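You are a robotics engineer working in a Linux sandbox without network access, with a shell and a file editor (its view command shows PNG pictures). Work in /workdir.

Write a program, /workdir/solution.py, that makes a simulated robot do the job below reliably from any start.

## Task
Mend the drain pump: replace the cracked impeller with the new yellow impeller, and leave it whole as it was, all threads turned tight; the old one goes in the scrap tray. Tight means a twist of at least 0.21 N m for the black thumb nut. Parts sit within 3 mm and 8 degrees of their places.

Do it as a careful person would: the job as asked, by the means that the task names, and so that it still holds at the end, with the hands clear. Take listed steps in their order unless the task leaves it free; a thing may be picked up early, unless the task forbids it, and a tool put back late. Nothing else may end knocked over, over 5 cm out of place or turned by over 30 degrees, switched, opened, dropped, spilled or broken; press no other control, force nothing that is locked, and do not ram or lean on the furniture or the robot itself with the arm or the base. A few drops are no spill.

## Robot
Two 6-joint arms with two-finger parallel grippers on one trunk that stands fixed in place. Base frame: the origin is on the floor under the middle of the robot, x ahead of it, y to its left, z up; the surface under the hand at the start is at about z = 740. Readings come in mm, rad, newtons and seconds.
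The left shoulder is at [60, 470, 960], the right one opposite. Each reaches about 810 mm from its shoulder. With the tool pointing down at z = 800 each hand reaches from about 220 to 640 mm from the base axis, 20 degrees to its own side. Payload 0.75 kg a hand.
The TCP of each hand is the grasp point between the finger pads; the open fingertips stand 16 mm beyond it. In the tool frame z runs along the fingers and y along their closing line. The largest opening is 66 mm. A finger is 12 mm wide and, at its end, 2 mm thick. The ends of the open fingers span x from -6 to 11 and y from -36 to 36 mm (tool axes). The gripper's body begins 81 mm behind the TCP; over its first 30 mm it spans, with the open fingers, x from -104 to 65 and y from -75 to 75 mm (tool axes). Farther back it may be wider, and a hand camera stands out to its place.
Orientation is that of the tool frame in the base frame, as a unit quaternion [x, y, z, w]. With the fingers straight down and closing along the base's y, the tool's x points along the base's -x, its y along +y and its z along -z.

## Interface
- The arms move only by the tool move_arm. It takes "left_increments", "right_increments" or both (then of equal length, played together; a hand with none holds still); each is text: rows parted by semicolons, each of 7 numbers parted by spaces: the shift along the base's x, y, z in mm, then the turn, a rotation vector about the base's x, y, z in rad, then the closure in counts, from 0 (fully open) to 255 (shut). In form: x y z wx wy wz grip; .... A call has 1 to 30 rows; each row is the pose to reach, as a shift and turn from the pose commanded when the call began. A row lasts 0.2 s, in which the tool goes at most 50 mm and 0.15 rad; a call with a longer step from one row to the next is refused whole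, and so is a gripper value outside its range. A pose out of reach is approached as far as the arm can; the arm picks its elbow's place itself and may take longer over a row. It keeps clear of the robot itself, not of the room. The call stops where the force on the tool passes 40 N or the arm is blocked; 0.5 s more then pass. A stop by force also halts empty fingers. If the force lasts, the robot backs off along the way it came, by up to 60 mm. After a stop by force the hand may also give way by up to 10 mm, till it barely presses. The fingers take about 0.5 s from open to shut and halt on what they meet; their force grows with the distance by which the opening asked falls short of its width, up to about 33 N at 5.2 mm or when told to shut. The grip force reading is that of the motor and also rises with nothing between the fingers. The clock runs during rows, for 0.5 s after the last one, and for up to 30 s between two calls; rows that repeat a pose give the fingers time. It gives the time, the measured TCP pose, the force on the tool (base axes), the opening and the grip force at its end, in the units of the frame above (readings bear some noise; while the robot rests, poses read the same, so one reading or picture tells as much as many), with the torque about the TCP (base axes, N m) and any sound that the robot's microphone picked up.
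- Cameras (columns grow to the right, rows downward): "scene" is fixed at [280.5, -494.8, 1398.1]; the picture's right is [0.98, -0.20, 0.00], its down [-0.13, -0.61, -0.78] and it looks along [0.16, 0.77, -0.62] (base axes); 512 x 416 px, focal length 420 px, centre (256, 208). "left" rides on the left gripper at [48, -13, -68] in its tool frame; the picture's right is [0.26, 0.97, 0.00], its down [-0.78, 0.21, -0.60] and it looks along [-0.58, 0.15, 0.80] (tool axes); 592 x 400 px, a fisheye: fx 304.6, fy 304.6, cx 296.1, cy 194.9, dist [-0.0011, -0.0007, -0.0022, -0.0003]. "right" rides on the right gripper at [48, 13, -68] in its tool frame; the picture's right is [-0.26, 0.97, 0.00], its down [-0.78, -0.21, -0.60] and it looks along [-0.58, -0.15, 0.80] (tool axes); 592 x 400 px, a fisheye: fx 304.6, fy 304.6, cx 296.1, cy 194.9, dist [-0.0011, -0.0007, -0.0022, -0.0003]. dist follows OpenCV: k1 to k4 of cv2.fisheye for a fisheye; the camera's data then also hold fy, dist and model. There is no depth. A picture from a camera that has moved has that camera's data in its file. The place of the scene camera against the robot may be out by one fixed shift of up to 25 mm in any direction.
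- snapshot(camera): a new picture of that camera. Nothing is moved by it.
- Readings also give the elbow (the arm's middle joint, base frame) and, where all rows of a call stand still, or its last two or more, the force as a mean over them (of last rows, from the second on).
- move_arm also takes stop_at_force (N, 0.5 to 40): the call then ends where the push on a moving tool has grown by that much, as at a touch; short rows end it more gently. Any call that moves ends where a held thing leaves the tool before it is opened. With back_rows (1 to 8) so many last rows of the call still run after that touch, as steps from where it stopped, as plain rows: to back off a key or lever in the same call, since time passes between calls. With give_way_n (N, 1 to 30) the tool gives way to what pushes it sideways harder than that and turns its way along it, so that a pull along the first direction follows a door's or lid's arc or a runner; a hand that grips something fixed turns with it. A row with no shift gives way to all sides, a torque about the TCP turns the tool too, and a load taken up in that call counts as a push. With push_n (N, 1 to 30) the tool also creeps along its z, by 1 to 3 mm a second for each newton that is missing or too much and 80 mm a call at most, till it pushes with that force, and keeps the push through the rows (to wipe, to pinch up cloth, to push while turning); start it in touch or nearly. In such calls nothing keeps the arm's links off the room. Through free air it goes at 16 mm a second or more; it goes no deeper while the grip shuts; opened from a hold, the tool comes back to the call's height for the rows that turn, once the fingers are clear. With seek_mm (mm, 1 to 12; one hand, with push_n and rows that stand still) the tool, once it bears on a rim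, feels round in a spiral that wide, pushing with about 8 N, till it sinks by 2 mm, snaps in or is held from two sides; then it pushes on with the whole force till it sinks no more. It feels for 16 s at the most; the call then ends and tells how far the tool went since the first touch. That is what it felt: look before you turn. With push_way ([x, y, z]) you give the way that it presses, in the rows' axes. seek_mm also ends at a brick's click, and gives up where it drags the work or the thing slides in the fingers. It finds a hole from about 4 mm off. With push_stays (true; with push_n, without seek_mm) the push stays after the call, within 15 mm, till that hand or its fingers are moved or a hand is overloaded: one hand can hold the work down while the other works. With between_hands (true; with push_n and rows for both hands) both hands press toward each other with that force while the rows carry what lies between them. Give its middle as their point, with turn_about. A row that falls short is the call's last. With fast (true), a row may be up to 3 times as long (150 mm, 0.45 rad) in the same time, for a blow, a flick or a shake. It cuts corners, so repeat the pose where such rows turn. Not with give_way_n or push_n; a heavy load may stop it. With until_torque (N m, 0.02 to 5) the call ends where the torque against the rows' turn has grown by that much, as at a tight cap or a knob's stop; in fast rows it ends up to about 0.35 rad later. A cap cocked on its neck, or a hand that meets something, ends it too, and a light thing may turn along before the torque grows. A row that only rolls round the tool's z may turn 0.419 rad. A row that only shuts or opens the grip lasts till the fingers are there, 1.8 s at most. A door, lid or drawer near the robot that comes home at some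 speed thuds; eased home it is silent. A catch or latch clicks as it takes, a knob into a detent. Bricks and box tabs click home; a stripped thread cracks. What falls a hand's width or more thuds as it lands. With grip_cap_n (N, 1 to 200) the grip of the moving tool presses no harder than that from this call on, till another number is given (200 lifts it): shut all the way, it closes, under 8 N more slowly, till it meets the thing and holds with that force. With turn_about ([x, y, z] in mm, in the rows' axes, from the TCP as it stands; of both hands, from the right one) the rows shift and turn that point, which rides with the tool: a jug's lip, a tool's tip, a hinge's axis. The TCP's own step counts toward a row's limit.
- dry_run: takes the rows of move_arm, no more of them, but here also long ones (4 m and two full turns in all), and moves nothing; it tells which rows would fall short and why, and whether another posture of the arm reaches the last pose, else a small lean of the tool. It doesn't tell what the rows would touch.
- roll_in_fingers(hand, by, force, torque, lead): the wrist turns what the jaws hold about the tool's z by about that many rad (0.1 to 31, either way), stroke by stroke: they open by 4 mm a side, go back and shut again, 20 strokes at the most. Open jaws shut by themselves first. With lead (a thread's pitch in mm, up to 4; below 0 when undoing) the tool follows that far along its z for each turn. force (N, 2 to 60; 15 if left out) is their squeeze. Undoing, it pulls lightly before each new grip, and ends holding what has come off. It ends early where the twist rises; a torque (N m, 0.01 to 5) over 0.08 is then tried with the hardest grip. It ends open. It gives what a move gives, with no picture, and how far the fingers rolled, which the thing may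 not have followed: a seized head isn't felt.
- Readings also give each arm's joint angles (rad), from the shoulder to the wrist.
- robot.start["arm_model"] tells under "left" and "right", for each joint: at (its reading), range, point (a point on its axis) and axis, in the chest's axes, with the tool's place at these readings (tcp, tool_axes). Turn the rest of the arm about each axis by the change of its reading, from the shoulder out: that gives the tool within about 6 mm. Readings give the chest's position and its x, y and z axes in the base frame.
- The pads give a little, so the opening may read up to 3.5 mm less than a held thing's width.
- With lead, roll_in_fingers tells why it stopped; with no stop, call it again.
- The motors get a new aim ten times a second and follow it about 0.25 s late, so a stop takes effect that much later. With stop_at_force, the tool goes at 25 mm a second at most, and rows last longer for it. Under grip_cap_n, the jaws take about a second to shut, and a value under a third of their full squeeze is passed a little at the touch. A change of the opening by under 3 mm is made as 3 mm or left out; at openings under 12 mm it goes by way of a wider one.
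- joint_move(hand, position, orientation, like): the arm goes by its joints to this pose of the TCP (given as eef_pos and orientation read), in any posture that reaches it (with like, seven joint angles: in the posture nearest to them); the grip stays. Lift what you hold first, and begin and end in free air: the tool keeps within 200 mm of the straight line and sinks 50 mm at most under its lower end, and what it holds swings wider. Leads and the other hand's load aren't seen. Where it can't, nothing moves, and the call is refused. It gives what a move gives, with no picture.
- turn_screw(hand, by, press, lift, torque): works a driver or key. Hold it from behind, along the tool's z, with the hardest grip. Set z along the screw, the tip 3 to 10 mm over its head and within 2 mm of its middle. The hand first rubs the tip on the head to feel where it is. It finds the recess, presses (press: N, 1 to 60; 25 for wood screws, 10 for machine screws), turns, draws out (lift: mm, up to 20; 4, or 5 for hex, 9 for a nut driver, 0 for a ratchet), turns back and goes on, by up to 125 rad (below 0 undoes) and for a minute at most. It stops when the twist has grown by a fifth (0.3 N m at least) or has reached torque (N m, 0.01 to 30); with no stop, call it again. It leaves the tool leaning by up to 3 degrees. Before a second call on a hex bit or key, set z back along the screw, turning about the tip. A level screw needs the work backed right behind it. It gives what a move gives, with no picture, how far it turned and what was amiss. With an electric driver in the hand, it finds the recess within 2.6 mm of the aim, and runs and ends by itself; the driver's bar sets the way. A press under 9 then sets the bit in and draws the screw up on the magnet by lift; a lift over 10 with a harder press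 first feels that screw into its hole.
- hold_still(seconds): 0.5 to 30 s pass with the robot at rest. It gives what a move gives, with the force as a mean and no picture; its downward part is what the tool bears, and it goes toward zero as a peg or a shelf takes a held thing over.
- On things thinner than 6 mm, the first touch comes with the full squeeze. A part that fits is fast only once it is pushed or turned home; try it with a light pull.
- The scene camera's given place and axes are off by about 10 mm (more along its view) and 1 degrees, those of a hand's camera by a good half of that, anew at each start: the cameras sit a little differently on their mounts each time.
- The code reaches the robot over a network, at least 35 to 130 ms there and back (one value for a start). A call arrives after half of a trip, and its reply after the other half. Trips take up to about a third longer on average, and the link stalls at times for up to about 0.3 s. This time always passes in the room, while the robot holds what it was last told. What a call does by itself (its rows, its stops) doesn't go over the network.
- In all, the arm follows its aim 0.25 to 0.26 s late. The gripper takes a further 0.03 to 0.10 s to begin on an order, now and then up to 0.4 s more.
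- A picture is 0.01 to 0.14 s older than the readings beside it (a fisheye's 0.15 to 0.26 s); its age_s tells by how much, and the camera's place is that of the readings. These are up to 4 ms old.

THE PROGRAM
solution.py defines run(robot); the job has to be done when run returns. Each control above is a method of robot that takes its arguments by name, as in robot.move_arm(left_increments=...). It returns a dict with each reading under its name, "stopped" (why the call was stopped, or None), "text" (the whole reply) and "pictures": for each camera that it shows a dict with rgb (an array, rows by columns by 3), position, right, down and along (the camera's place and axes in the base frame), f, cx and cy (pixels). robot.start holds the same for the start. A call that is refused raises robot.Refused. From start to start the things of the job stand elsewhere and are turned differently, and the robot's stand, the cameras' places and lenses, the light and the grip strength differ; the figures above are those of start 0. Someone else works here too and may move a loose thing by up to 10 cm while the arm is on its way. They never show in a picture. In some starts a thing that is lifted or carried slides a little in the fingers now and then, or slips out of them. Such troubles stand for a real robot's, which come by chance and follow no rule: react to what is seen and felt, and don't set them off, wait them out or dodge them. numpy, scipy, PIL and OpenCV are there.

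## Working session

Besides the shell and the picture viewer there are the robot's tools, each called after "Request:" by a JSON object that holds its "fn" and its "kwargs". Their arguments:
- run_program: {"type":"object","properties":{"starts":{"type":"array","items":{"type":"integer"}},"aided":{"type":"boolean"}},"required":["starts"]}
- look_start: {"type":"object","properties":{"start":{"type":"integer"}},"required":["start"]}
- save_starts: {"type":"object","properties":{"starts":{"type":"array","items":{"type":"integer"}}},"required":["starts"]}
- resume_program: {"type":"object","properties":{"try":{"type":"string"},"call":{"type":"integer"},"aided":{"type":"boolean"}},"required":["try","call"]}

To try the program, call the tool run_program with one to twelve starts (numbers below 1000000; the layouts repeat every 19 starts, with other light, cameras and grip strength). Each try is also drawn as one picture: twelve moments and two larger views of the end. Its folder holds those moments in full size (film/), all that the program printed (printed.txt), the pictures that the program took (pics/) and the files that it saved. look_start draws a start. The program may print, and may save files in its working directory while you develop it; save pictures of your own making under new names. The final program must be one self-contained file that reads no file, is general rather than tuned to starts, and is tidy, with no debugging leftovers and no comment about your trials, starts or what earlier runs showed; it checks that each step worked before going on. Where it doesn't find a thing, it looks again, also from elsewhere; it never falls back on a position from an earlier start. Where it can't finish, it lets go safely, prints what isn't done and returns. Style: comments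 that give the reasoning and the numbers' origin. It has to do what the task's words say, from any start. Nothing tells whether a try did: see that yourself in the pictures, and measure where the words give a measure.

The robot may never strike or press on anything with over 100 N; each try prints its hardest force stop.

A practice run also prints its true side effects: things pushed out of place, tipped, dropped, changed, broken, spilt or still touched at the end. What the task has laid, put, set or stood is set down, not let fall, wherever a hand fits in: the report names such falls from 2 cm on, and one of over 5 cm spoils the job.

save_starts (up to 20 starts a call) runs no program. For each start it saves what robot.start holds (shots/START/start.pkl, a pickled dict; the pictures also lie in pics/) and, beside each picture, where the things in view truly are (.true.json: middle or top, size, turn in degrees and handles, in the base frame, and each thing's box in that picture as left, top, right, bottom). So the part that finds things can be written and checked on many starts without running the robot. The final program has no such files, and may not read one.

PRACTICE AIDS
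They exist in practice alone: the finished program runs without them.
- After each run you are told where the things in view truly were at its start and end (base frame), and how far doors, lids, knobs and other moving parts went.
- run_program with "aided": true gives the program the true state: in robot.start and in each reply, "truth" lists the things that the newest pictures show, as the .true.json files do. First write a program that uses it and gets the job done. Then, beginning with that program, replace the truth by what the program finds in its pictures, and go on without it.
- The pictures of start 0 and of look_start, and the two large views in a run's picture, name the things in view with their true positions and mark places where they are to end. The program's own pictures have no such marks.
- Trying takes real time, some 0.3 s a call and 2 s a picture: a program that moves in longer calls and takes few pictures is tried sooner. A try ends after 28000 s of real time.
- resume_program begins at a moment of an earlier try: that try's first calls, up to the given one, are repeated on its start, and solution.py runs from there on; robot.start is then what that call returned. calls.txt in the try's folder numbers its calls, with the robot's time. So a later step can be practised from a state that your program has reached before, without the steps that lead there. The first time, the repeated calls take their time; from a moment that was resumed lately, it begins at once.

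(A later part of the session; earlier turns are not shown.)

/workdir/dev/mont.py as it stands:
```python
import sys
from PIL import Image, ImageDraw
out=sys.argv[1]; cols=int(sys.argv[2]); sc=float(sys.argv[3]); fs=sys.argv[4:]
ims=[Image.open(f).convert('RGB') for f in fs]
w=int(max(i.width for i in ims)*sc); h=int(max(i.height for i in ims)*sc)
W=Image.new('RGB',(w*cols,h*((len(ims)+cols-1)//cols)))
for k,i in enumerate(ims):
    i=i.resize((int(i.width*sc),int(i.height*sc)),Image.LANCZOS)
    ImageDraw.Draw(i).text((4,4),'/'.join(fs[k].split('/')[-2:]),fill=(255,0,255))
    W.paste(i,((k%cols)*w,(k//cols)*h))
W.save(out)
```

Request:
{"fn": "run_program", "kwargs": {"starts": [0,2,4,6,13,18], "aided": true}}

```text
start 0: the program ran to its end; ended at 67 s after 65 calls; force stops 0; side effects: none; picture: runs/004_start0/film.png
truly, at the start (base frame, mm): yellow impeller middle [388.0, 189.0, 754.0], turned 108.0 degrees; pump housing middle [556.0, 250.0, 846.0], turned -90.0 degrees; black thumb nut middle [528.0, 304.0, 856.0], turned -90.0 degrees; black thumb nut middle [528.0, 196.0, 856.0], turned -90.0 degrees; drain scrap top [448.0, -67.0, 744.0], turned -57.0 degrees; scrap tray middle [448.0, -67.0, 755.0], turned -57.0 degrees
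truly, at the end (base frame, mm): yellow impeller middle [388.0, 189.0, 754.0], turned 108.0 degrees; pump housing middle [556.0, 250.0, 846.0], turned -90.0 degrees; black thumb nut middle [528.0, 304.0, 856.0], turned -90.0 degrees; black thumb nut middle [528.0, 196.0, 856.0], turned -90.0 degrees; cracked impeller middle [540.0, 250.0, 836.0], turned -90.0 degrees; drain scrap top [448.0, -67.0, 744.0], turned -57.0 degrees; pump leaflet middle [726.0, 97.0, 873.0], turned -88.0 degrees; front panel middle [490.0, -820.0, 773.0], turned 0.0 degrees; scrap tray middle [448.0, -67.0, 755.0], turned -57.0 degrees
 t=25.9 p [520.3 278.2 930.3] rot [-0.34  0.    0.11] w 66.0 F [1.  0.  2.4] T [ 0.04 -0.04  0.04] stop None q [0.393, 0.534, 0.0, 1.23, 0.005, 1.375, 0.394]
 t=27.9 p [518.8 277.3 927.6] rot [ -0.59   0.23 -40.13] w 66.0 F [-1.5  0.8  1.2] T [-0.05 -0.04  0.08] stop None q [0.393, 0.538, 0.0, 1.236, 0.01, 1.374, -0.309]
 t=29.9 p [517.2 276.5 927. ] rot [ -1.49   0.25 -80.59] w 66.0 F [-3.9  1.8  1. ] T [ 0.02 -0.1   0.04] stop None q [0.393, 0.538, 0.0, 1.236, 0.021, 1.381, -1.019]
 t=32.0 p [515.5 276.5 925.2] rot [  -2.92   -0.14 -120.75] w 66.0 F [-7.5  2.4  0.4] T [0.05 0.   0.04] stop None q [0.389, 0.543, 0.0, 1.232, 0.031, 1.389, -1.726]
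 t=37.6 p [515.8 277.1 924.9] rot [ 1.75  4.56 38.81] w 66.0 F [-8.8  3.6 -1.5] T [ 0.05 -0.09 -0.09] stop None q [0.389, 0.585, 0.0, 1.164, 0.03, 1.471, 1.061]
 t=39.6 p [517.4 280.3 925.5] rot [ 4.1   2.86 79.15] w 66.0 F [-5.3  2.8 -0.2] T [ 0.01  0.05 -0.11] stop None q [0.389, 0.588, 0.0, 1.157, 0.012, 1.477, 1.768]
 t=41.7 p [519.1 281.1 924.8] rot [  5.67   0.69 119.45] w 66.0 F [-7.3  3.3 -1.1] T [-0.09 -0.05 -0.09] stop None q [0.391, 0.595, 0.0, 1.148, -0.002, 1.482, 2.477]
 t=46.1 p [517.  277.4 925.1] rot [ 1.49  6.42 -0.23] w 66.0 F [-9.   3.7 -1.6] T [-0.01 -0.11  0.09] stop None q [0.391, 0.618, 0.0, 1.108, 0.019, 1.529, 0.386]
 t=48.3 p [527.  303.3 902.9] rot [ 0.    0.57 -0.23] w 66.0 F [ 4.9 -1.4 -1.8] T [-0.01 -0.07  0.05] stop None q [0.342, 0.557, 0.0, 1.286, 0.003, 1.311, 0.335]
 t=50.9 p [528.9 198.9 904.9] rot [ 0.23 -0.11  0.34] w 66.0 F [-9.6  6.6 -1.6] T [-0.02 -0.13 -0.08] stop None q [0.525, 0.731, 0.0, 0.97, -0.003, 1.443, 0.532]
 t=53.1 p [498.6 247.7 904.9] rot [-0.23  0.11 -0.46] w 66.0 F [ 6.3 -3.  -1.4] T [-0.04 -0.11  0.08] stop None q [0.466, 0.534, 0.0, 1.319, 0.005, 1.29, 0.456]
 t=55.5 p [481.3 250.2 933.5] rot [ -0.35 -17.61   0.  ] w 66.0 F [ 4.1 -3.1  0.6] T [-0.06 -0.03 -0.07] stop None q [0.545, 0.286, 0.0, 1.649, -0.188, 0.948, 0.635]
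 t=59.0 p [509.1 310.  920.3] rot [-21.92  -8.77 -45.38] w 66.0 F [-7.6  0.9 -0.1] T [-0.05  0.1   0.06] stop None q [0.18, 0.421, 0.0, 1.508, 0.429, 1.18, -0.784]
 t=63.7 p [482.  228.3 911.9] rot [11.32 -4.36 45.39] w 66.0 F [ 9.4 -5.9 -0.4] T [ 0.11  0.04 -0.11] stop None q [0.588, 0.592, 0.0, 1.208, -0.169, 1.464, 1.41]
 t=66.9 p [ 482.4  290.5 1004.6] rot [-0.34 -0.46  0.34] w 66.0 F [ 9.9 -4.1  1.2] T [-0.01  0.11  0.05] stop None q [0.4, 0.346, 0.0, 1.286, 0.003, 1.501, 0.403]

start 2: the program ran to its end; ended at 67 s after 65 calls; force stops 0; side effects: none; picture: runs/004_start2/film.png
truly, at the start (base frame, mm): yellow impeller middle [619.0, 124.0, 754.0], turned -129.0 degrees; pump housing middle [506.0, 200.0, 846.0], turned -90.0 degrees; black thumb nut middle [478.0, 254.0, 856.0], turned -90.0 degrees; black thumb nut middle [478.0, 146.0, 856.0], turned -90.0 degrees; drain scrap top [460.0, -163.0, 744.0], turned -117.0 degrees; scrap tray middle [460.0, -163.0, 755.0], turned -117.0 degrees
truly, at the end (base frame, mm): yellow impeller middle [619.0, 124.0, 754.0], turned -129.0 degrees; pump housing middle [506.0, 200.0, 846.0], turned -90.0 degrees; black thumb nut middle [478.0, 254.0, 856.0], turned -90.0 degrees; black thumb nut middle [478.0, 146.0, 856.0], turned -90.0 degrees; cracked impeller middle [490.0, 200.0, 836.0], turned -90.0 degrees; drain scrap top [460.0, -163.0, 744.0], turned -117.0 degrees; scrap tray middle [460.0, -163.0, 755.0], turned -117.0 degrees; pump leaflet middle [820.0, 160.0, 873.0], turned -88.0 degrees; front panel middle [440.0, -870.0, 773.0], turned 0.0 degrees
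 t=25.8 p [469.7 229.5 928.1] rot [0.   0.   0.23] w 65.8 F [-1.1  1.2  0.6] T [ 0.04 -0.09  0.04] stop None q [0.531, 0.454, 0.0, 1.374, 0.002, 1.316, 0.534]
 t=27.8 p [466.2 228.3 925.6] rot [ -0.58   1.17 -39.98] w 65.8 F [-7.   3.9 -1.5] T [ 0.03 -0.11  0.06] stop None q [0.531, 0.459, 0.0, 1.37, 0.014, 1.33, -0.173]
 t=29.8 p [466.5 225.9 924.9] rot [ -1.62   0.75 -80.34] w 65.8 F [-0.9 -0.6  0.4] T [0.11 0.04 0.07] stop None q [0.531, 0.463, 0.0, 1.368, 0.024, 1.326, -0.881]
 t=31.8 p [465.  225.1 925.4] rot [  -3.33    0.42 -120.38] w 65.8 F [-6.7  3.  -0.9] T [-0.07 -0.04  0.07] stop None q [0.527, 0.469, 0.0, 1.358, 0.038, 1.344, -1.585]
 t=37.4 p [465.7 226.9 924.2] rot [ 2.34  4.21 39.53] w 65.8 F [-5.7  2.6 -0.5] T [ 0.03 -0.03 -0.05] stop None q [0.527, 0.504, 0.0, 1.304, 0.03, 1.412, 1.211]
 t=39.5 p [467.2 229.  924.2] rot [ 4.36  2.61 79.8 ] w 65.8 F [-7.6  4.5 -0.4] T [ 0.06  0.04 -0.1 ] stop None q [0.527, 0.504, 0.0, 1.302, 0.017, 1.414, 1.916]
 t=41.5 p [468.1 230.6 925.3] rot [  5.96   0.   119.95] w 65.8 F [-3.9  2.1 -0.5] T [-0.05  0.06 -0.04] stop None q [0.531, 0.51, 0.0, 1.292, 0.002, 1.428, 2.625]
 t=45.9 p [465.8 227.2 924.3] rot [2.52 6.54 0.  ] w 65.8 F [-8.5  4.1 -0.9] T [-0.04 -0.03  0.05] stop None q [0.531, 0.534, 0.0, 1.257, 0.019, 1.471, 0.527]
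 t=48.1 p [477.6 253.  904.9] rot [-0.11  0.   -0.34] w 65.8 F [ 6.3 -3.5 -1.4] T [ 0.07 -0.05 -0.1 ] stop None q [0.478, 0.461, 0.0, 1.442, 0.003, 1.241, 0.469]
 t=50.7 p [479.4 148.1 904.7] rot [ 0.34 -0.23  0.23] w 65.8 F [-8.1  6.1 -0.6] T [ 0.01 -0.1  -0.06] stop None q [0.656, 0.674, 0.0, 1.075, -0.005, 1.395, 0.661]
 t=52.8 p [449.1 198.8 905.7] rot [-0.11  0.11 -0.46] w 65.8 F [ 8.1 -5.2  0.4] T [0.06 0.05 0.04] stop None q [0.607, 0.473, 0.0, 1.417, 0.003, 1.251, 0.599]
 t=55.2 p [429.8 200.8 931.5] rot [  0.   -17.25   0.  ] w 65.8 F [ 2.5 -1.9 -1.1] T [-0.12 -0.02 -0.05] stop None q [0.714, 0.253, 0.0, 1.703, -0.237, 0.965, 0.827]
 t=58.6 p [458.5 259.1 919.7] rot [-22.03  -8.89 -45.37] w 65.8 F [-6.1  1.9  0. ] T [-0.04  0.12  0.07] stop None q [0.319, 0.311, 0.0, 1.686, 0.442, 1.063, -0.686]
 t=63.4 p [431.8 178.5 912.7] rot [11.68 -4.36 45.89] w 65.8 F [ 6.7 -5.1  0. ] T [ 0.09  0.01 -0.05] stop None q [0.728, 0.562, 0.0, 1.258, -0.152, 1.473, 1.557]
 t=66.5 p [ 429.   239.4 1001.6] rot [-0.34  0.46  0.  ] w 65.8 F [ 6.6 -5.2  1.5] T [0.03 0.12 0.01] stop None q [0.555, 0.271, 0.0, 1.405, 0.009, 1.468, 0.552]

start 4: the program ran to its end; ended at 68 s after 65 calls; force stops 0; side effects: none; picture: runs/004_start4/film.png
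truly, at the start (base frame, mm): yellow impeller middle [367.0, 51.0, 754.0], turned 63.0 degrees; pump housing middle [506.0, 200.0, 846.0], turned -90.0 degrees; black thumb nut middle [478.0, 254.0, 856.0], turned -90.0 degrees; black thumb nut middle [478.0, 146.0, 856.0], turned -90.0 degrees; drain scrap top [428.0, -159.0, 744.0], turned -90.0 degrees; scrap tray middle [428.0, -159.0, 755.0], turned -90.0 degrees
truly, at the end (base frame, mm): yellow impeller middle [367.0, 51.0, 754.0], turned 63.0 degrees; pump housing middle [506.0, 200.0, 846.0], turned -90.0 degrees; black thumb nut middle [478.0, 254.0, 856.0], turned -90.0 degrees; black thumb nut middle [478.0, 146.0, 856.0], turned -90.0 degrees; cracked impeller middle [490.0, 200.0, 836.0], turned -90.0 degrees; drain scrap top [428.0, -159.0, 744.0], turned -90.0 degrees; scrap tray middle [428.0, -159.0, 755.0], turned -90.0 degrees; pump leaflet middle [802.0, 220.0, 873.0], turned -77.0 degrees; front panel middle [440.0, -870.0, 773.0], turned 0.0 degrees
 t=26.2 p [469.7 228.  929.9] rot [ 0.   -0.11 -0.23] w 65.8 F [ 1.6 -2.5  2.8] T [0.07 0.04 0.  ] stop None q [0.534, 0.452, 0.0, 1.368, -0.002, 1.319, 0.531]
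 t=28.3 p [468.9 227.8 928.7] rot [ -0.47   0.12 -39.62] w 65.8 F [-0.5  0.   1.6] T [ 0.02 -0.09  0.05] stop None q [0.531, 0.452, 0.0, 1.372, 0.009, 1.318, -0.164]
 t=30.4 p [466.7 229.7 925.7] rot [ -1.12   1.12 -79.69] w 65.8 F [-5.2  2.   0.2] T [0.01 0.09 0.08] stop None q [0.527, 0.459, 0.0, 1.37, 0.014, 1.332, -0.867]
 t=32.4 p [466.3 229.4 924.8] rot [  -2.63    0.83 -119.98] w 65.8 F [-7.1  4.  -1.2] T [ 0.03 -0.09  0.06] stop None q [0.524, 0.466, 0.0, 1.365, 0.028, 1.34, -1.576]
 t=38.1 p [466.9 231.  925. ] rot [ 2.92  3.51 39.9 ] w 65.8 F [-8.7  4.9 -1.2] T [-0.01 -0.1  -0.09] stop None q [0.525, 0.499, 0.0, 1.309, 0.014, 1.41, 1.22]
 t=40.2 p [468.6 233.4 925.7] rot [ 4.99  1.62 80.53] w 65.8 F [-6.6  5.7 -1.7] T [-0.12 -0.03 -0.06] stop None q [0.525, 0.504, 0.0, 1.299, -0.002, 1.422, 1.932]
 t=42.2 p [468.4 233.5 925.2] rot [  6.25  -1.11 120.35] w 65.8 F [-7.7  5.5 -1.4] T [-0.07 -0.07 -0.06] stop None q [0.532, 0.508, 0.0, 1.297, -0.016, 1.428, 2.635]
 t=46.7 p [466.9 229.3 924.9] rot [3.1  6.31 0.69] w 65.8 F [-2.3  0.6  0.2] T [0.02 0.03 0.1 ] stop None q [0.531, 0.536, 0.0, 1.251, 0.009, 1.478, 0.541]
 t=48.9 p [478.5 255.3 905. ] rot [ 0.   -0.34 -0.34] w 65.8 F [ 9.2 -3.9 -0.3] T [ 0.    0.06 -0.01] stop None q [0.475, 0.457, 0.0, 1.447, -0.002, 1.232, 0.471]
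 t=51.6 p [477.8 145.8 904.9] rot [0. 0. 0.] w 65.8 F [-8.9  7.4 -1. ] T [ 0.02 -0.11 -0.09] stop None q [0.66, 0.674, 0.0, 1.073, 0.0, 1.396, 0.66]
 t=54.0 p [449.8 200.4 904.6] rot [-0.11  0.23 -0.23] w 65.8 F [ 7.3 -6.5  0. ] T [0.07 0.01 0.08] stop None q [0.604, 0.475, 0.0, 1.419, 0.003, 1.25, 0.599]
 t=56.5 p [430.3 200.9 930.4] rot [ -0.12 -17.61  -0.12] w 65.8 F [ 6.4 -4.8  0.3] T [ 0.01  0.1  -0.03] stop None q [0.716, 0.255, 0.0, 1.709, -0.243, 0.958, 0.831]
 t=59.9 p [459.6 259.7 920.2] rot [-22.04  -8.65 -45.38] w 65.8 F [-6.2  2.8  0.2] T [-0.08  0.1   0.03] stop None q [0.318, 0.314, 0.0, 1.679, 0.442, 1.072, -0.684]
 t=64.8 p [432.8 178.7 911.6] rot [11.79 -4.36 45.63] w 65.8 F [ 6.6 -5.2 -1.5] T [ 0.03  0.   -0.09] stop None q [0.728, 0.565, 0.0, 1.255, -0.152, 1.473, 1.553]
 t=68.0 p [ 431.4  240.8 1001.6] rot [-0.46 -0.11  0.  ] w 65.8 F [ 8.6 -4.2  1.6] T [0.   0.09 0.04] stop None q [0.55, 0.269, 0.0, 1.408, 0.005, 1.459, 0.548]

start 6: the program ran to its end; ended at 67 s after 65 calls; force stops 0; side effects: none; picture: runs/004_start6/film.png
truly, at the start (base frame, mm): yellow impeller middle [405.0, 190.0, 754.0], turned -60.0 degrees; pump housing middle [556.0, 200.0, 846.0], turned -90.0 degrees; black thumb nut middle [528.0, 254.0, 856.0], turned -90.0 degrees; black thumb nut middle [528.0, 146.0, 856.0], turned -90.0 degrees; drain scrap top [594.0, -168.0, 744.0], turned -88.0 degrees; scrap tray middle [594.0, -168.0, 755.0], turned -88.0 degrees
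truly, at the end (base frame, mm): yellow impeller middle [405.0, 190.0, 754.0], turned -60.0 degrees; pump housing middle [556.0, 200.0, 846.0], turned -90.0 degrees; black thumb nut middle [528.0, 254.0, 856.0], turned -90.0 degrees; black thumb nut middle [528.0, 146.0, 856.0], turned -90.0 degrees; cracked impeller middle [540.0, 200.0, 836.0], turned -90.0 degrees; drain scrap top [594.0, -168.0, 744.0], turned -88.0 degrees; pump leaflet middle [786.0, 100.0, 873.0], turned -84.0 degrees; scrap tray middle [594.0, -168.0, 755.0], turned -88.0 degrees
 t=26.7 p [519.3 228.  926.3] rot [0.11 0.34 0.34] w 66.0 F [ 0.7 -0.8  0.8] T [-0.02 -0.08  0.06] stop None q [0.485, 0.623, 0.0, 1.091, 0.0, 1.433, 0.489]
 t=28.7 p [516.5 227.9 923.5] rot [ -0.82   1.05 -39.88] w 66.0 F [ 0.3  0.3 -0.1] T [ 0.01 -0.13  0.07] stop None q [0.482, 0.623, 0.0, 1.101, 0.016, 1.435, -0.218]
 t=30.8 p [515.2 229.2 925.6] rot [ -2.24   1.24 -79.92] w 66.0 F [-8.5  3.8 -1.4] T [-0.09 -0.03  0.04] stop None q [0.475, 0.623, 0.0, 1.093, 0.031, 1.452, -0.925]
 t=32.8 p [514.7 228.9 925.7] rot [  -4.02   -0.   -120.21] w 66.0 F [-9.7  4.4 -1.7] T [-0.12 -0.08  0.09] stop None q [0.469, 0.627, 0.0, 1.087, 0.049, 1.461, -1.637]
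 t=38.4 p [516.9 229.6 925.5] rot [ 1.64  4.56 39.64] w 66.0 F [-4.9  2.7  0.5] T [ 0.05  0.06 -0.06] stop None q [0.469, 0.67, 0.0, 1.014, 0.038, 1.532, 1.161]
 t=40.4 p [518.1 231.1 926. ] rot [ 3.98  3.48 79.63] w 66.0 F [-2.   1.6  0.6] T [ 0.09  0.03 -0.08] stop None q [0.469, 0.675, 0.0, 1.002, 0.026, 1.545, 1.859]
 t=42.4 p [518.5 232.9 925.1] rot [  5.96   0.97 120.11] w 66.0 F [-0.6  1.5  0.6] T [ 0.05  0.06 -0.04] stop None q [0.473, 0.681, 0.0, 0.995, 0.01, 1.553, 2.569]
 t=46.9 p [516.5 230.4 925.5] rot [1.72 6.99 0.23] w 66.0 F [-10.3   5.1  -1.6] T [-0.02 -0.12  0.07] stop None q [0.473, 0.712, 0.0, 0.939, 0.028, 1.613, 0.476]
 t=49.0 p [527.9 254.3 904.2] rot [ 0.23  0.23 -0.23] w 66.0 F [ 8.7 -4.  -3. ] T [-0.03 -0.14  0.07] stop None q [0.433, 0.623, 0.0, 1.166, -0.002, 1.358, 0.429]
 t=51.6 p [528.8 147.5 905.4] rot [ 0.23 -0.11  0.57] w 66.0 F [-11.9   7.9  -1.4] T [ 0.01 -0.16 -0.01] stop None q [0.604, 0.881, 0.0, 0.689, -0.003, 1.574, 0.614]
 t=53.8 p [499.  197.  905.7] rot [-0.34 -0.23 -0.34] w 66.0 F [ 9.5 -6.3 -0.7] T [0.05 0.1  0.11] stop None q [0.555, 0.62, 0.0, 1.166, 0.003, 1.349, 0.548]
 t=56.2 p [480.2 200.2 930.9] rot [  0.   -17.25  -0.23] w 66.0 F [ 7.4 -3.8 -1.3] T [ 0.08  0.07 -0.07] stop None q [0.641, 0.379, 0.0, 1.515, -0.209, 1.016, 0.726]
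 t=59.6 p [512.1 262.2 920.6] rot [-22.02  -8.76 -44.75] w 66.0 F [-7.3  2.1  0.4] T [-0.08 -0.03  0.12] stop None q [0.278, 0.466, 0.0, 1.435, 0.424, 1.168, -0.668]
 t=64.1 p [479.  177.1 909. ] rot [11.78 -4.48 45.01] w 66.0 F [10.1 -7.7  0.1] T [ 0.07  0.06 -0.06] stop None q [0.674, 0.712, 0.0, 1.005, -0.161, 1.564, 1.473]
 t=67.3 p [ 484.1  242.4 1004.2] rot [-0.69 -0.23  0.46] w 66.0 F [ 8.4 -4.   1.3] T [0.01 0.09 0.08] stop None q [0.489, 0.433, 0.0, 1.15, 0.009, 1.552, 0.494]

start 13: the program ran to its end; ended at 68 s after 65 calls; force stops 0; side effects: none; picture: runs/004_start13/film.png
truly, at the start (base frame, mm): yellow impeller middle [391.0, 279.0, 754.0], turned -39.0 degrees; pump housing middle [556.0, 250.0, 846.0], turned -90.0 degrees; black thumb nut middle [528.0, 304.0, 856.0], turned -90.0 degrees; black thumb nut middle [528.0, 196.0, 856.0], turned -90.0 degrees; drain scrap top [416.0, 13.0, 744.0], turned -159.0 degrees; front panel middle [490.0, -820.0, 773.0], turned 0.0 degrees
truly, at the end (base frame, mm): yellow impeller middle [391.0, 279.0, 754.0], turned -39.0 degrees; pump housing middle [556.0, 250.0, 846.0], turned -90.0 degrees; black thumb nut middle [528.0, 304.0, 856.0], turned -90.0 degrees; black thumb nut middle [528.0, 196.0, 856.0], turned -90.0 degrees; cracked impeller middle [540.0, 250.0, 836.0], turned -90.0 degrees; drain scrap top [416.0, 13.0, 744.0], turned -159.0 degrees; pump leaflet middle [757.0, 238.0, 873.0], turned -90.0 degrees; scrap tray middle [416.0, 13.0, 755.0], turned -159.0 degrees; front panel middle [490.0, -820.0, 773.0], turned 0.0 degrees
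 t=25.1 p [520.9 279.7 929.3] rot [ 0.23 -0.23 -0.11] w 66.0 F [ 3.5 -1.   0.6] T [-0.05  0.02 -0.07] stop None q [0.393, 0.534, 0.0, 1.234, -0.003, 1.372, 0.391]
 t=27.2 p [518.7 278.5 928.7] rot [ -0.23   0.23 -39.62] w 66.0 F [ 1.8 -0.8  1.3] T [-0.02 -0.05  0.04] stop None q [0.393, 0.534, 0.0, 1.236, 0.005, 1.377, -0.3]
 t=29.3 p [515.8 278.9 928.1] rot [ -1.     1.12 -79.77] w 66.0 F [-8.6  3.2 -1.8] T [-0.06 -0.08  0.1 ] stop None q [0.393, 0.538, 0.0, 1.232, 0.009, 1.395, -1.002]
 t=31.4 p [515.5 277.4 927.8] rot [  -2.77    0.28 -120.24] w 66.0 F [-8.6  2.7 -1. ] T [ 0.   -0.12  0.05] stop None q [0.389, 0.543, 0.0, 1.223, 0.028, 1.403, -1.716]
 t=37.1 p [516.8 279.1 928.1] rot [ 2.11  3.74 39.9 ] w 66.0 F [-6.5  3.  -0.5] T [ 0.    0.01 -0.08] stop None q [0.389, 0.579, 0.0, 1.162, 0.019, 1.473, 1.082]
 t=39.2 p [517.5 280.5 928.2] rot [ 4.11  2.49 80.21] w 66.0 F [-8.5  4.9 -1.2] T [-0.09 -0.07 -0.08] stop None q [0.391, 0.581, 0.0, 1.159, 0.005, 1.477, 1.789]
 t=41.3 p [517.2 280.6 928.5] rot [  5.83  -0.14 120.27] w 66.0 F [-8.2  4.5 -1.2] T [-0.08 -0.08 -0.09] stop None q [0.396, 0.585, 0.0, 1.152, -0.01, 1.487, 2.498]
 t=45.8 p [516.6 277.8 928. ] rot [2.29 6.77 0.23] w 66.0 F [-7.   2.5 -0.9] T [0.06 0.11 0.08] stop None q [0.394, 0.621, 0.0, 1.091, 0.009, 1.553, 0.398]
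 t=48.1 p [528.  303.4 905.4] rot [-0.23 -0.34 -0.46] w 66.0 F [ 9.8 -4.4 -0.2] T [0.03 0.04 0.04] stop None q [0.34, 0.546, 0.0, 1.297, 0.002, 1.295, 0.332]
 t=50.9 p [528.3 198.6 905.3] rot [ 0.23 -0.23  0.23] w 66.0 F [-10.8   6.9  -2.3] T [-0.03 -0.13 -0.07] stop None q [0.527, 0.726, 0.0, 0.976, -0.005, 1.436, 0.531]
 t=53.2 p [498.5 248.3 905.7] rot [-0.23  0.   -0.46] w 66.0 F [ 8.4 -3.6 -1. ] T [ 0.06 -0.02  0.04] stop None q [0.466, 0.529, 0.0, 1.323, 0.003, 1.288, 0.457]
 t=55.8 p [479.7 250.7 929.8] rot [  0.35 -17.49   0.  ] w 66.0 F [ 7.9 -4.5  0.1] T [ 0.04  0.08 -0.03] stop None q [0.55, 0.29, 0.0, 1.656, -0.201, 0.946, 0.646]
 t=59.2 p [511.1 310.5 922.1] rot [-21.66  -9.23 -44.98] w 66.0 F [-4.   0.1  1.5] T [-0.03  0.15  0.08] stop None q [0.18, 0.419, 0.0, 1.504, 0.428, 1.175, -0.777]
 t=64.1 p [481.8 229.1 912. ] rot [11.44 -4.25 45.53] w 66.0 F [ 8.7 -5.8 -0.5] T [ 0.06  0.04 -0.05] stop None q [0.586, 0.592, 0.0, 1.208, -0.168, 1.466, 1.412]
 t=67.4 p [ 480.4  290.1 1000.3] rot [-0.11  0.34  0.23] w 66.0 F [ 2.2 -1.4 -2.1] T [-0.02  0.11  0.05] stop None q [0.403, 0.353, 0.0, 1.288, 0.003, 1.508, 0.405]

start 18: the program ran to its end; ended at 68 s after 65 calls; force stops 0; side effects: none; picture: runs/004_start18/film.png
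truly, at the start (base frame, mm): yellow impeller middle [396.0, 127.0, 754.0], turned 163.0 degrees; pump housing middle [556.0, 150.0, 846.0], turned -90.0 degrees; black thumb nut middle [528.0, 204.0, 856.0], turned -90.0 degrees; black thumb nut middle [528.0, 96.0, 856.0], turned -90.0 degrees; drain scrap top [526.0, -148.0, 744.0], turned -130.0 degrees; scrap tray middle [526.0, -148.0, 755.0], turned -130.0 degrees
truly, at the end (base frame, mm): yellow impeller middle [396.0, 127.0, 754.0], turned 163.0 degrees; pump housing middle [556.0, 150.0, 846.0], turned -90.0 degrees; black thumb nut middle [528.0, 204.0, 856.0], turned -90.0 degrees; black thumb nut middle [528.0, 96.0, 856.0], turned -90.0 degrees; cracked impeller middle [540.0, 150.0, 836.0], turned -90.0 degrees; drain scrap top [526.0, -148.0, 744.0], turned -130.0 degrees; pump leaflet middle [745.0, 84.0, 873.0], turned -85.0 degrees; scrap tray middle [526.0, -148.0, 755.0], turned -130.0 degrees
 t=26.6 p [518.9 179.  925.3] rot [ 0.23  0.23 -0.11] w 66.0 F [ 2.5 -2.4  1.1] T [ 0.03 -0.06 -0.09] stop None q [0.565, 0.733, 0.0, 0.899, -0.002, 1.515, 0.562]
 t=28.9 p [516.7 180.7 925.1] rot [ -0.47   1.29 -39.73] w 66.0 F [-5.   2.4 -0.4] T [0.04 0.02 0.05] stop None q [0.56, 0.733, 0.0, 0.897, 0.012, 1.531, -0.134]
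 t=30.9 p [516.5 180.2 925.2] rot [ -2.24   1.37 -79.76] w 66.0 F [-9.5  5.7 -2. ] T [-0.02  0.06  0.1 ] stop None q [0.553, 0.742, 0.0, 0.881, 0.031, 1.545, -0.841]
 t=32.9 p [517.9 178.6 924.9] rot [  -3.88    0.28 -119.96] w 66.0 F [ 0.1 -0.9 -0.1] T [0.06 0.03 0.05] stop None q [0.55, 0.754, 0.0, 0.86, 0.045, 1.555, -1.546]
 t=38.5 p [518.  180.8 925.2] rot [ 1.99  4.33 39.89] w 66.0 F [-10.3   6.4  -1.1] T [-0.02  0.02 -0.1 ] stop None q [0.55, 0.798, 0.0, 0.784, 0.037, 1.635, 1.248]
 t=40.5 p [519.2 182.6 925.9] rot [ 4.36  3.11 80.2 ] w 66.0 F [-9.   5.4 -0.8] T [-0.08 -0.05 -0.06] stop None q [0.55, 0.806, 0.0, 0.763, 0.026, 1.653, 1.953]
 t=42.6 p [519.4 183.7 925.4] rot [  6.11   0.42 120.52] w 66.0 F [-11.    7.   -1.8] T [-0.06 -0.06 -0.08] stop None q [0.555, 0.812, 0.0, 0.756, 0.009, 1.662, 2.658]
 t=47.0 p [518.4 179.  925.5] rot [2.29 6.77 0.57] w 66.0 F [ 1.8 -1.9  1.6] T [0.08 0.06 0.07] stop None q [0.555, 0.869, 0.0, 0.649, 0.031, 1.745, 0.565]
 t=49.2 p [527.4 204.9 904.1] rot [ 0.    0.23 -0.34] w 66.0 F [ 7.1 -5.1 -0.7] T [0.01 0.04 0.04] stop None q [0.515, 0.712, 0.0, 1.005, 0.002, 1.426, 0.51]
 t=51.6 p [531.4 116.8 914.3] rot [-0.11 -1.15  0.11] w 66.0 F [-2.2  3.   1.2] T [-0.07 -0.03 -0.07] stop None q [0.646, 1.103, 0.0, 0.227, -0.01, 1.798, 0.646]
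 t=54.0 p [499.3 149.5 902.8] rot [-0.11  0.11  0.11] w 66.0 F [ 9.1 -6.5 -1.4] T [-0.02  0.02  0.08] stop None q [0.628, 0.742, 0.0, 0.958, 0.003, 1.443, 0.63]
 t=56.3 p [480.  150.6 931.1] rot [  0.23 -17.25   0.  ] w 66.0 F [ 8.8 -5.3  0. ] T [ 0.06  0.1  -0.09] stop None q [0.724, 0.483, 0.0, 1.342, -0.223, 1.101, 0.805]
 t=59.8 p [511.1 211.3 921. ] rot [-21.92  -9.36 -44.9 ] w 66.0 F [-4.5  2.4  1.2] T [-0.03  0.13  0.04] stop None q [0.38, 0.511, 0.0, 1.358, 0.412, 1.148, -0.562]
 t=64.7 p [480.5 128.9 908.7] rot [11.79 -4.36 45.63] w 66.0 F [ 12.4 -11.5   0.6] T [ 0.05  0.04 -0.09] stop None q [0.737, 0.888, 0.0, 0.679, -0.152, 1.724, 1.524]
 t=67.9 p [ 481.5  190.7 1002.4] rot [-0.46  0.    0.  ] w 66.0 F [10.8 -6.6  2.4] T [-0.02  0.06  0.06] stop None q [0.581, 0.538, 0.0, 0.984, 0.007, 1.616, 0.581]
```

```bash
cd /workdir/runs/004_start0; python3 /workdir/dev/mont.py /tmp/m.png 4 0.8 l000.png l160.png l255.png r000.png p{00..14}.png r220.png
```

```text
(no output)
```

View /tmp/m.png

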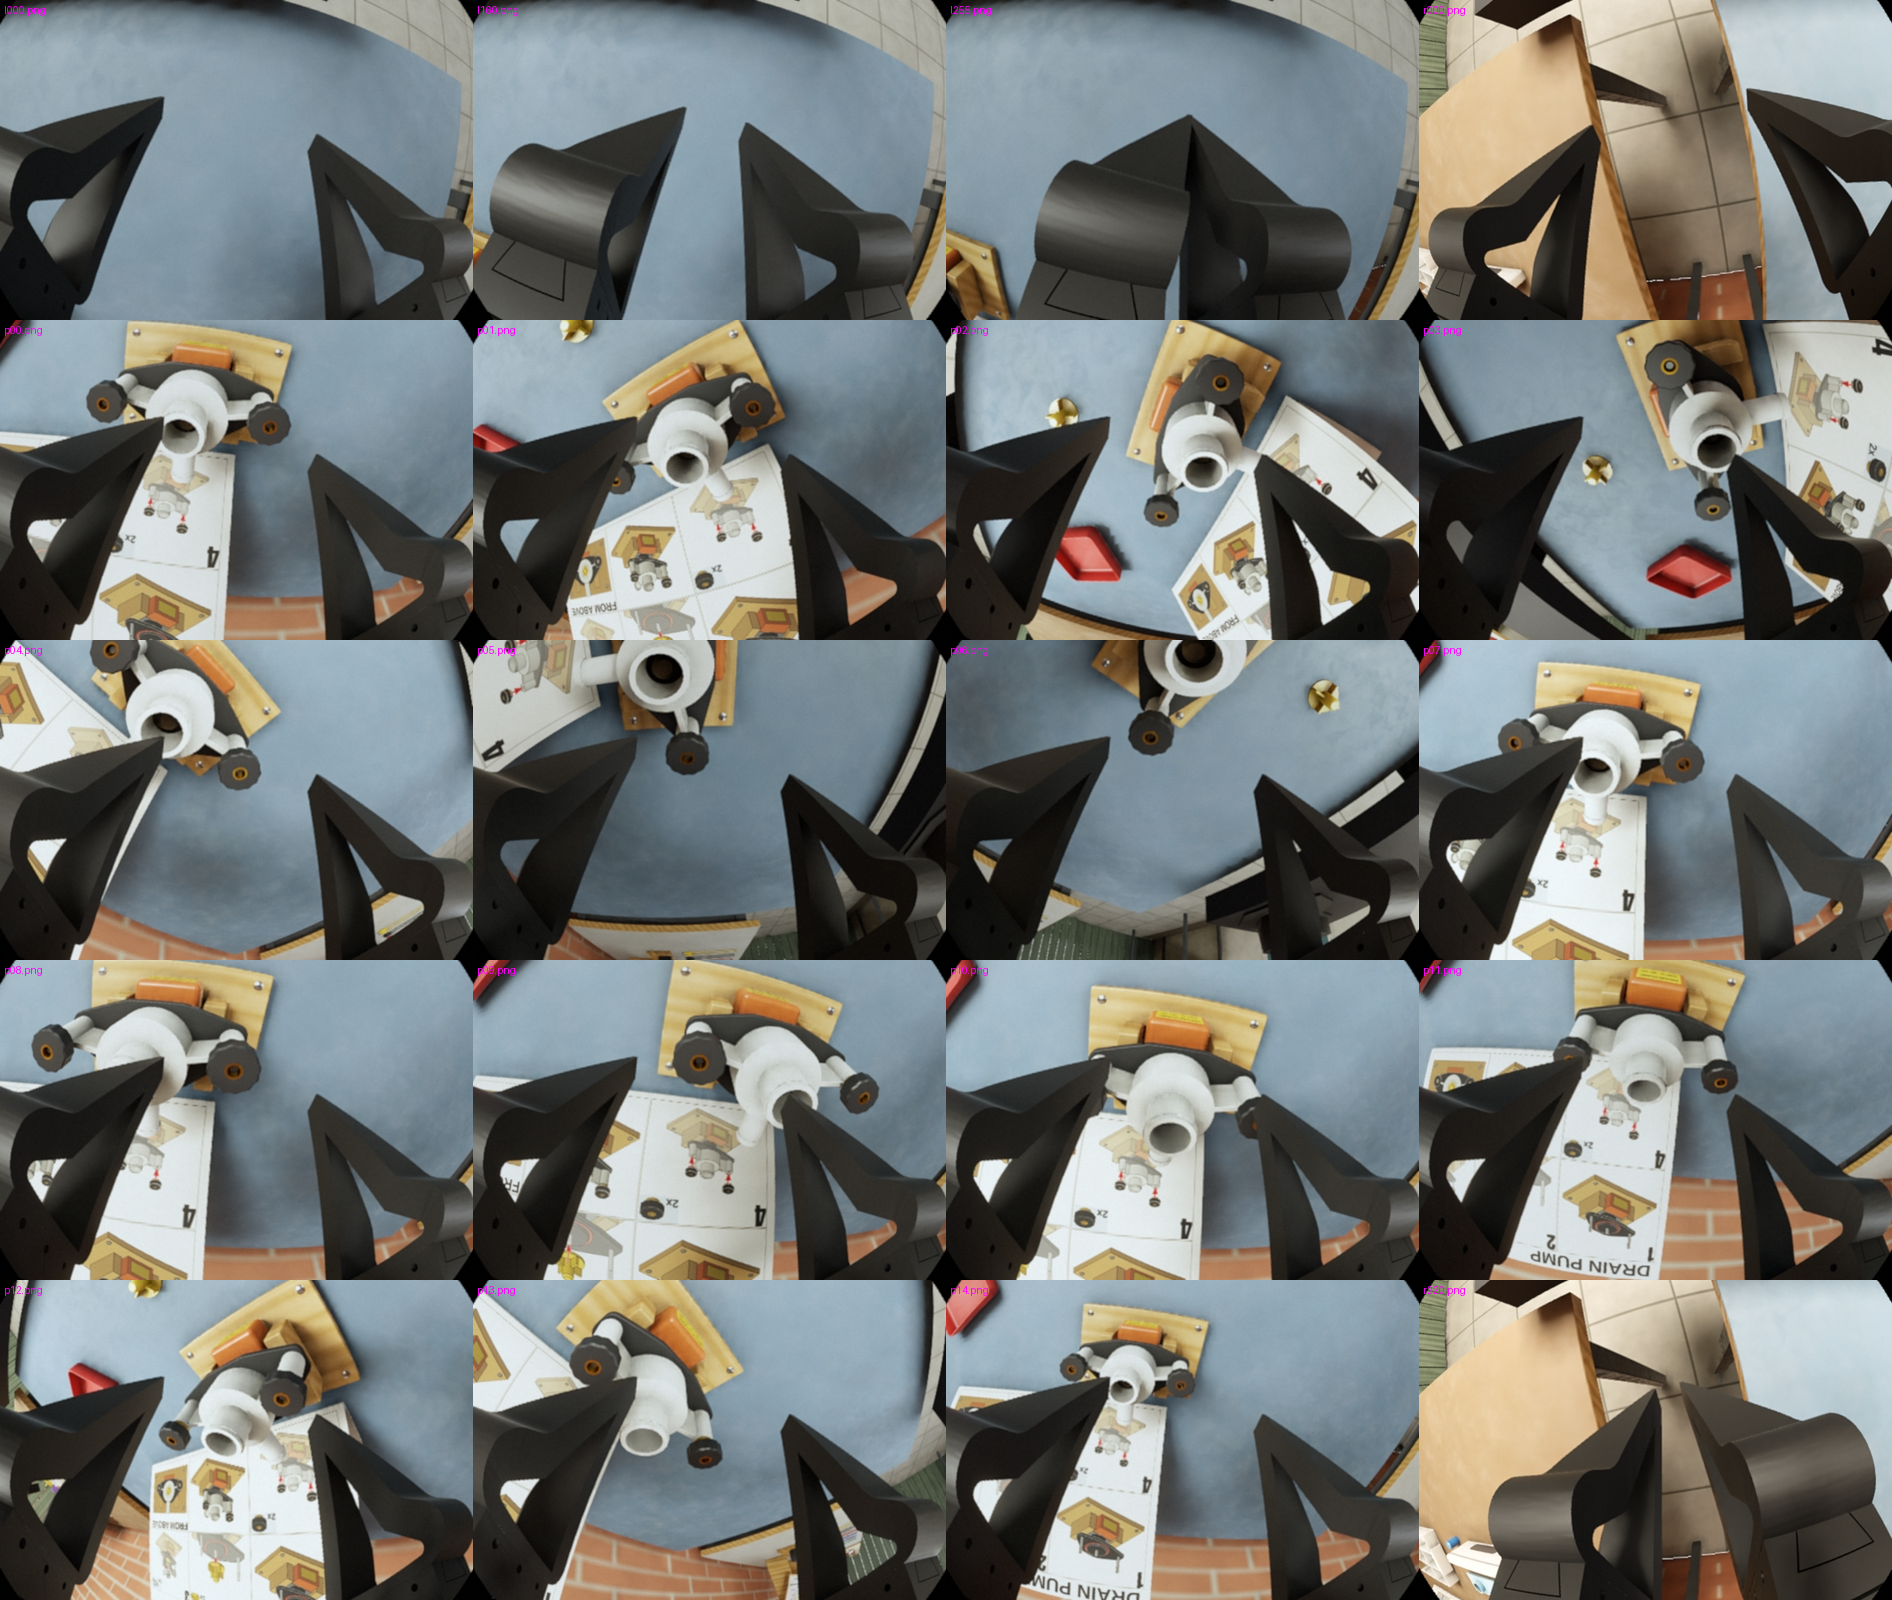

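```bash
cd /workdir; cat > dev/geo.py <<'EOF'
import numpy as np, cv2, pickle
from scipy.spatial.transform import Rotation as Rot
from scipy.optimize import least_squares
np.set_printoptions(precision=2, suppress=True, linewidth=180)
def rm(w): return Rot.from_rotvec(w).as_matrix()
def rv(R): return Rot.from_matrix(R).as_rotvec()
def orth(M):
    U,_,V=np.linalg.svd(M); return U@V
def campose(pic): return orth(np.column_stack([pic['right'],pic['down'],pic['along']])), np.array(pic['position'],float)
def proj(pic,Pc):
    Pc=np.asarray(Pc,float)
    r=np.hypot(Pc[...,0],Pc[...,1])+1e-12; th=np.arctan2(r,Pc[...,2]); k=pic['dist']; t2=th*th
    d=th*(1+t2*(k[0]+t2*(k[1]+t2*(k[2]+t2*k[3]))))/r
    return np.stack([pic['cx']+pic['f']*d*Pc[...,0],pic['cy']+pic['fy']*d*Pc[...,1]],-1)
def ray(pic,uv):
    uv=np.asarray(uv,float); x=(uv[...,0]-pic['cx'])/pic['f']; y=(uv[...,1]-pic['cy'])/pic['fy']
    d=np.hypot(x,y)+1e-12; th=d.copy(); k=pic['dist']
    for i in range(5):
        t2=th*th; th=d/(1+t2*(k[0]+t2*(k[1]+t2*(k[2]+t2*k[3]))))
    return np.stack([np.sin(th)*x/d,np.sin(th)*y/d,np.cos(th)],-1)
def load(f): return pickle.load(open(f,'rb'))
EOF
cat > dev/ba0.py <<'EOF'
from geo import *
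obs={'a0':{'s1':(361,33),'s3':(337,121),'n0':(186,80),'n1':(361,106),'i':(273,115)},
'a1':{'s0':(191,22),'s1':(386,54),'s3':(353,160),'n1':(398,171),'i':(281,189)},
'a3':{'s0':(204,14),'s1':(385,53),'s3':(356,160),'n0':(176,66),'n1':(416,115),'i':(298,117)},
'a4':{'s0':(199,20),'s1':(387,55),'n0':(188,168),'n1':(374,192),'i':(279,203)}}
D={k:load(f'../runs/003_start3/{k}.pkl') for k in obs}
P=np.array([490,150,740.])
def pts(g): return {'s0':(g[0],-g[2],g[3]),'s1':(g[0],g[2],g[3]),'s3':(g[1],g[2],g[3]),'n0':(-12,-54,125),'n1':(-12,54,125),'i':(0,0,134)}
def res(x):
    X=pts(x); r=[]
    for j,k in enumerate(obs):
        R,p=campose(D[k]['pic']); d=x[4+6*j:10+6*j]; R=rm(d[:3])@R; p=p+d[3:]
        for n,uv in obs[k].items(): r+=list(proj(D[k]['pic'],(P+X[n]-p)@R)-uv)
        r+=list(d[3:]/50)
    return r
s=least_squares(res,[-45,45,60,12]+[0]*24)
print(s.x[:4],np.std(s.fun))
for j,k in enumerate(obs):
    d=s.x[4+6*j:10+6*j]; print(k,np.degrees(d[:3]),d[3:])
EOF
cd dev; python3 ba0.py
```

```text
[-49.03  43.12  70.38  21.13] 0.4675094293772648
a0 [ 2.9  -1.05 -3.7 ] [ 0.54  0.72 -3.49]
a1 [ 2.66 -1.25 -3.86] [ 1.69 -0.74 -2.75]
a3 [ 2.35 -0.48 -2.43] [ 0.61 -2.55 -4.28]
a4 [ 4.76 -2.29 -1.3 ] [  0.41 -13.18  -2.87]
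```

```bash
cd /workdir/dev; cat >> ba0.py <<'EOF'
poses={}
for j,k in enumerate(obs):
    R,p=campose(D[k]['pic']); d=s.x[4+6*j:10+6*j]; poses[k]=(rm(d[:3])@R,p+d[3:]-P)
pickle.dump(poses,open('poses0.pkl','wb'))
def rect(k,z,sc=4,h=100):
    R,p=poses[k]
    xs=np.arange(-h,h,1/sc); X,Y=np.meshgrid(xs,xs,indexing='ij')
    uv=proj(D[k]['pic'],(np.stack([X,Y,0*X+z],-1)-p)@R).astype(np.float32)
    im=cv2.remap(D[k]['pic']['rgb'],uv[...,0],uv[...,1],cv2.INTER_CUBIC)
    for v in range(-h,h,10):
        for w in range(-h,h,10):
            cv2.circle(im,((v+h)*sc,(w+h)*sc),1,(255,0,255) if v%50 or w%50 else (0,255,0),-1 if v%50 or w%50 else 2)
    cv2.putText(im,f'{k} z={z}',(5,20),0,0.7,(0,255,0),2)
    return im
W=np.vstack([np.hstack([rect('a3',20),rect('a3',78)]),np.hstack([rect('a0',78),rect('a3',112)])])
cv2.imwrite('/tmp/m.png',W[:,:,::-1])
EOF
python3 ba0.py >/dev/null
```

```text
(no output)
```

View /tmp/m.png

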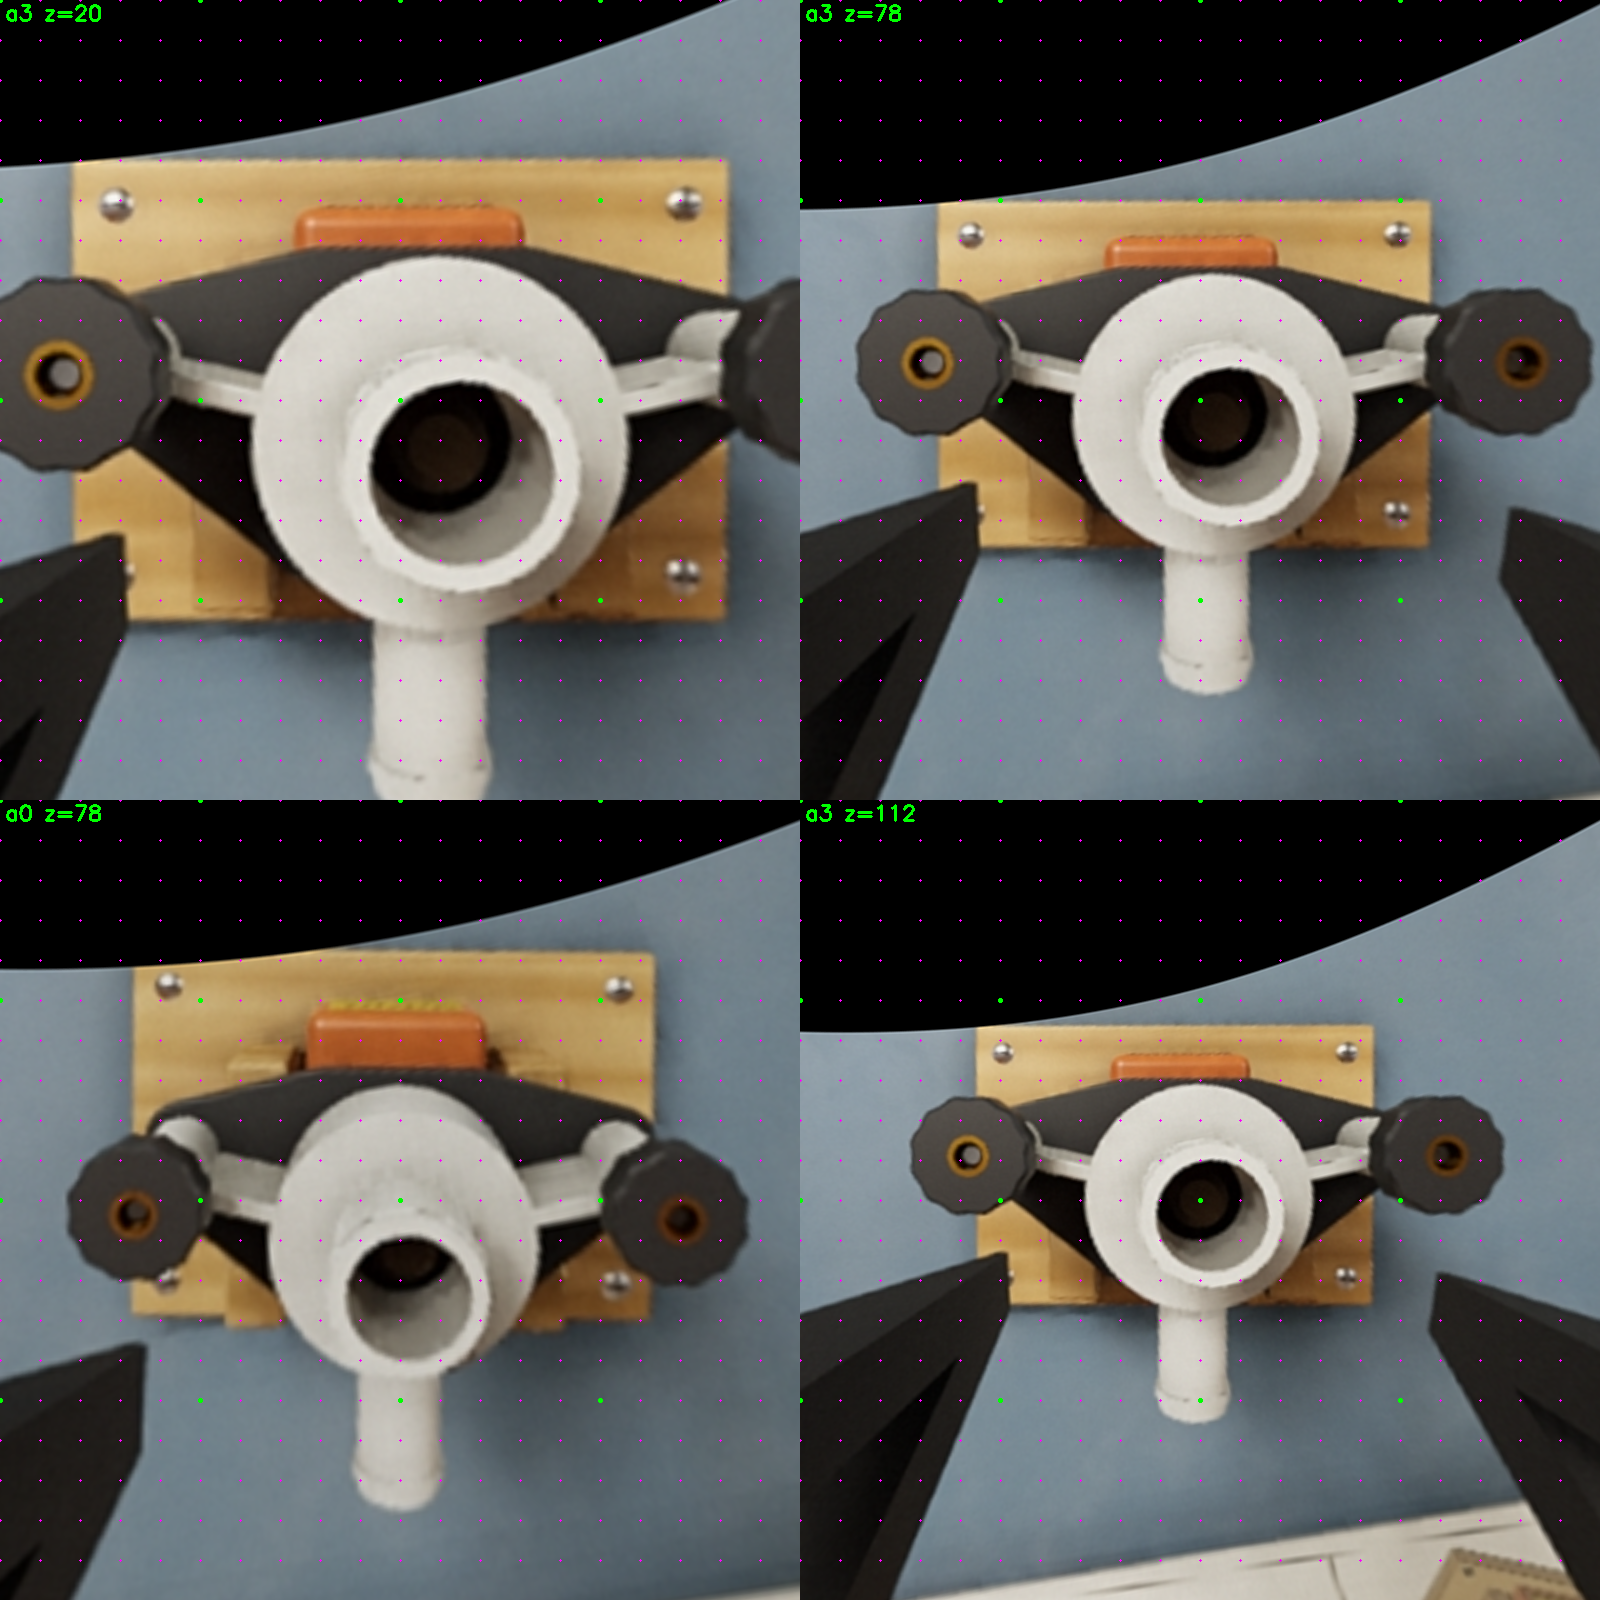

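```bash
cd /workdir/runs/004_start13; python3 -c "
import cv2,numpy as np
ims=[]
for n in ['l000','l080','l160','l220']:
    im=cv2.imread(n+'.png')[90:400].astype(float)/255
    im=(im**0.55*255).astype(np.uint8); im=cv2.resize(im,None,fx=1.6,fy=1.6,interpolation=cv2.INTER_CUBIC)
    for x in range(0,592,50):
        for y in range(100,400,50): cv2.circle(im,(int((x+.5)*1.6),int((y-90+.5)*1.6)),2,(0,0,255),-1)
    ims.append(im)
cv2.imwrite('/tmp/m.png',np.vstack([np.hstack(ims[:2]),np.hstack(ims[2:])]))
"
```

```text
(no output)
```

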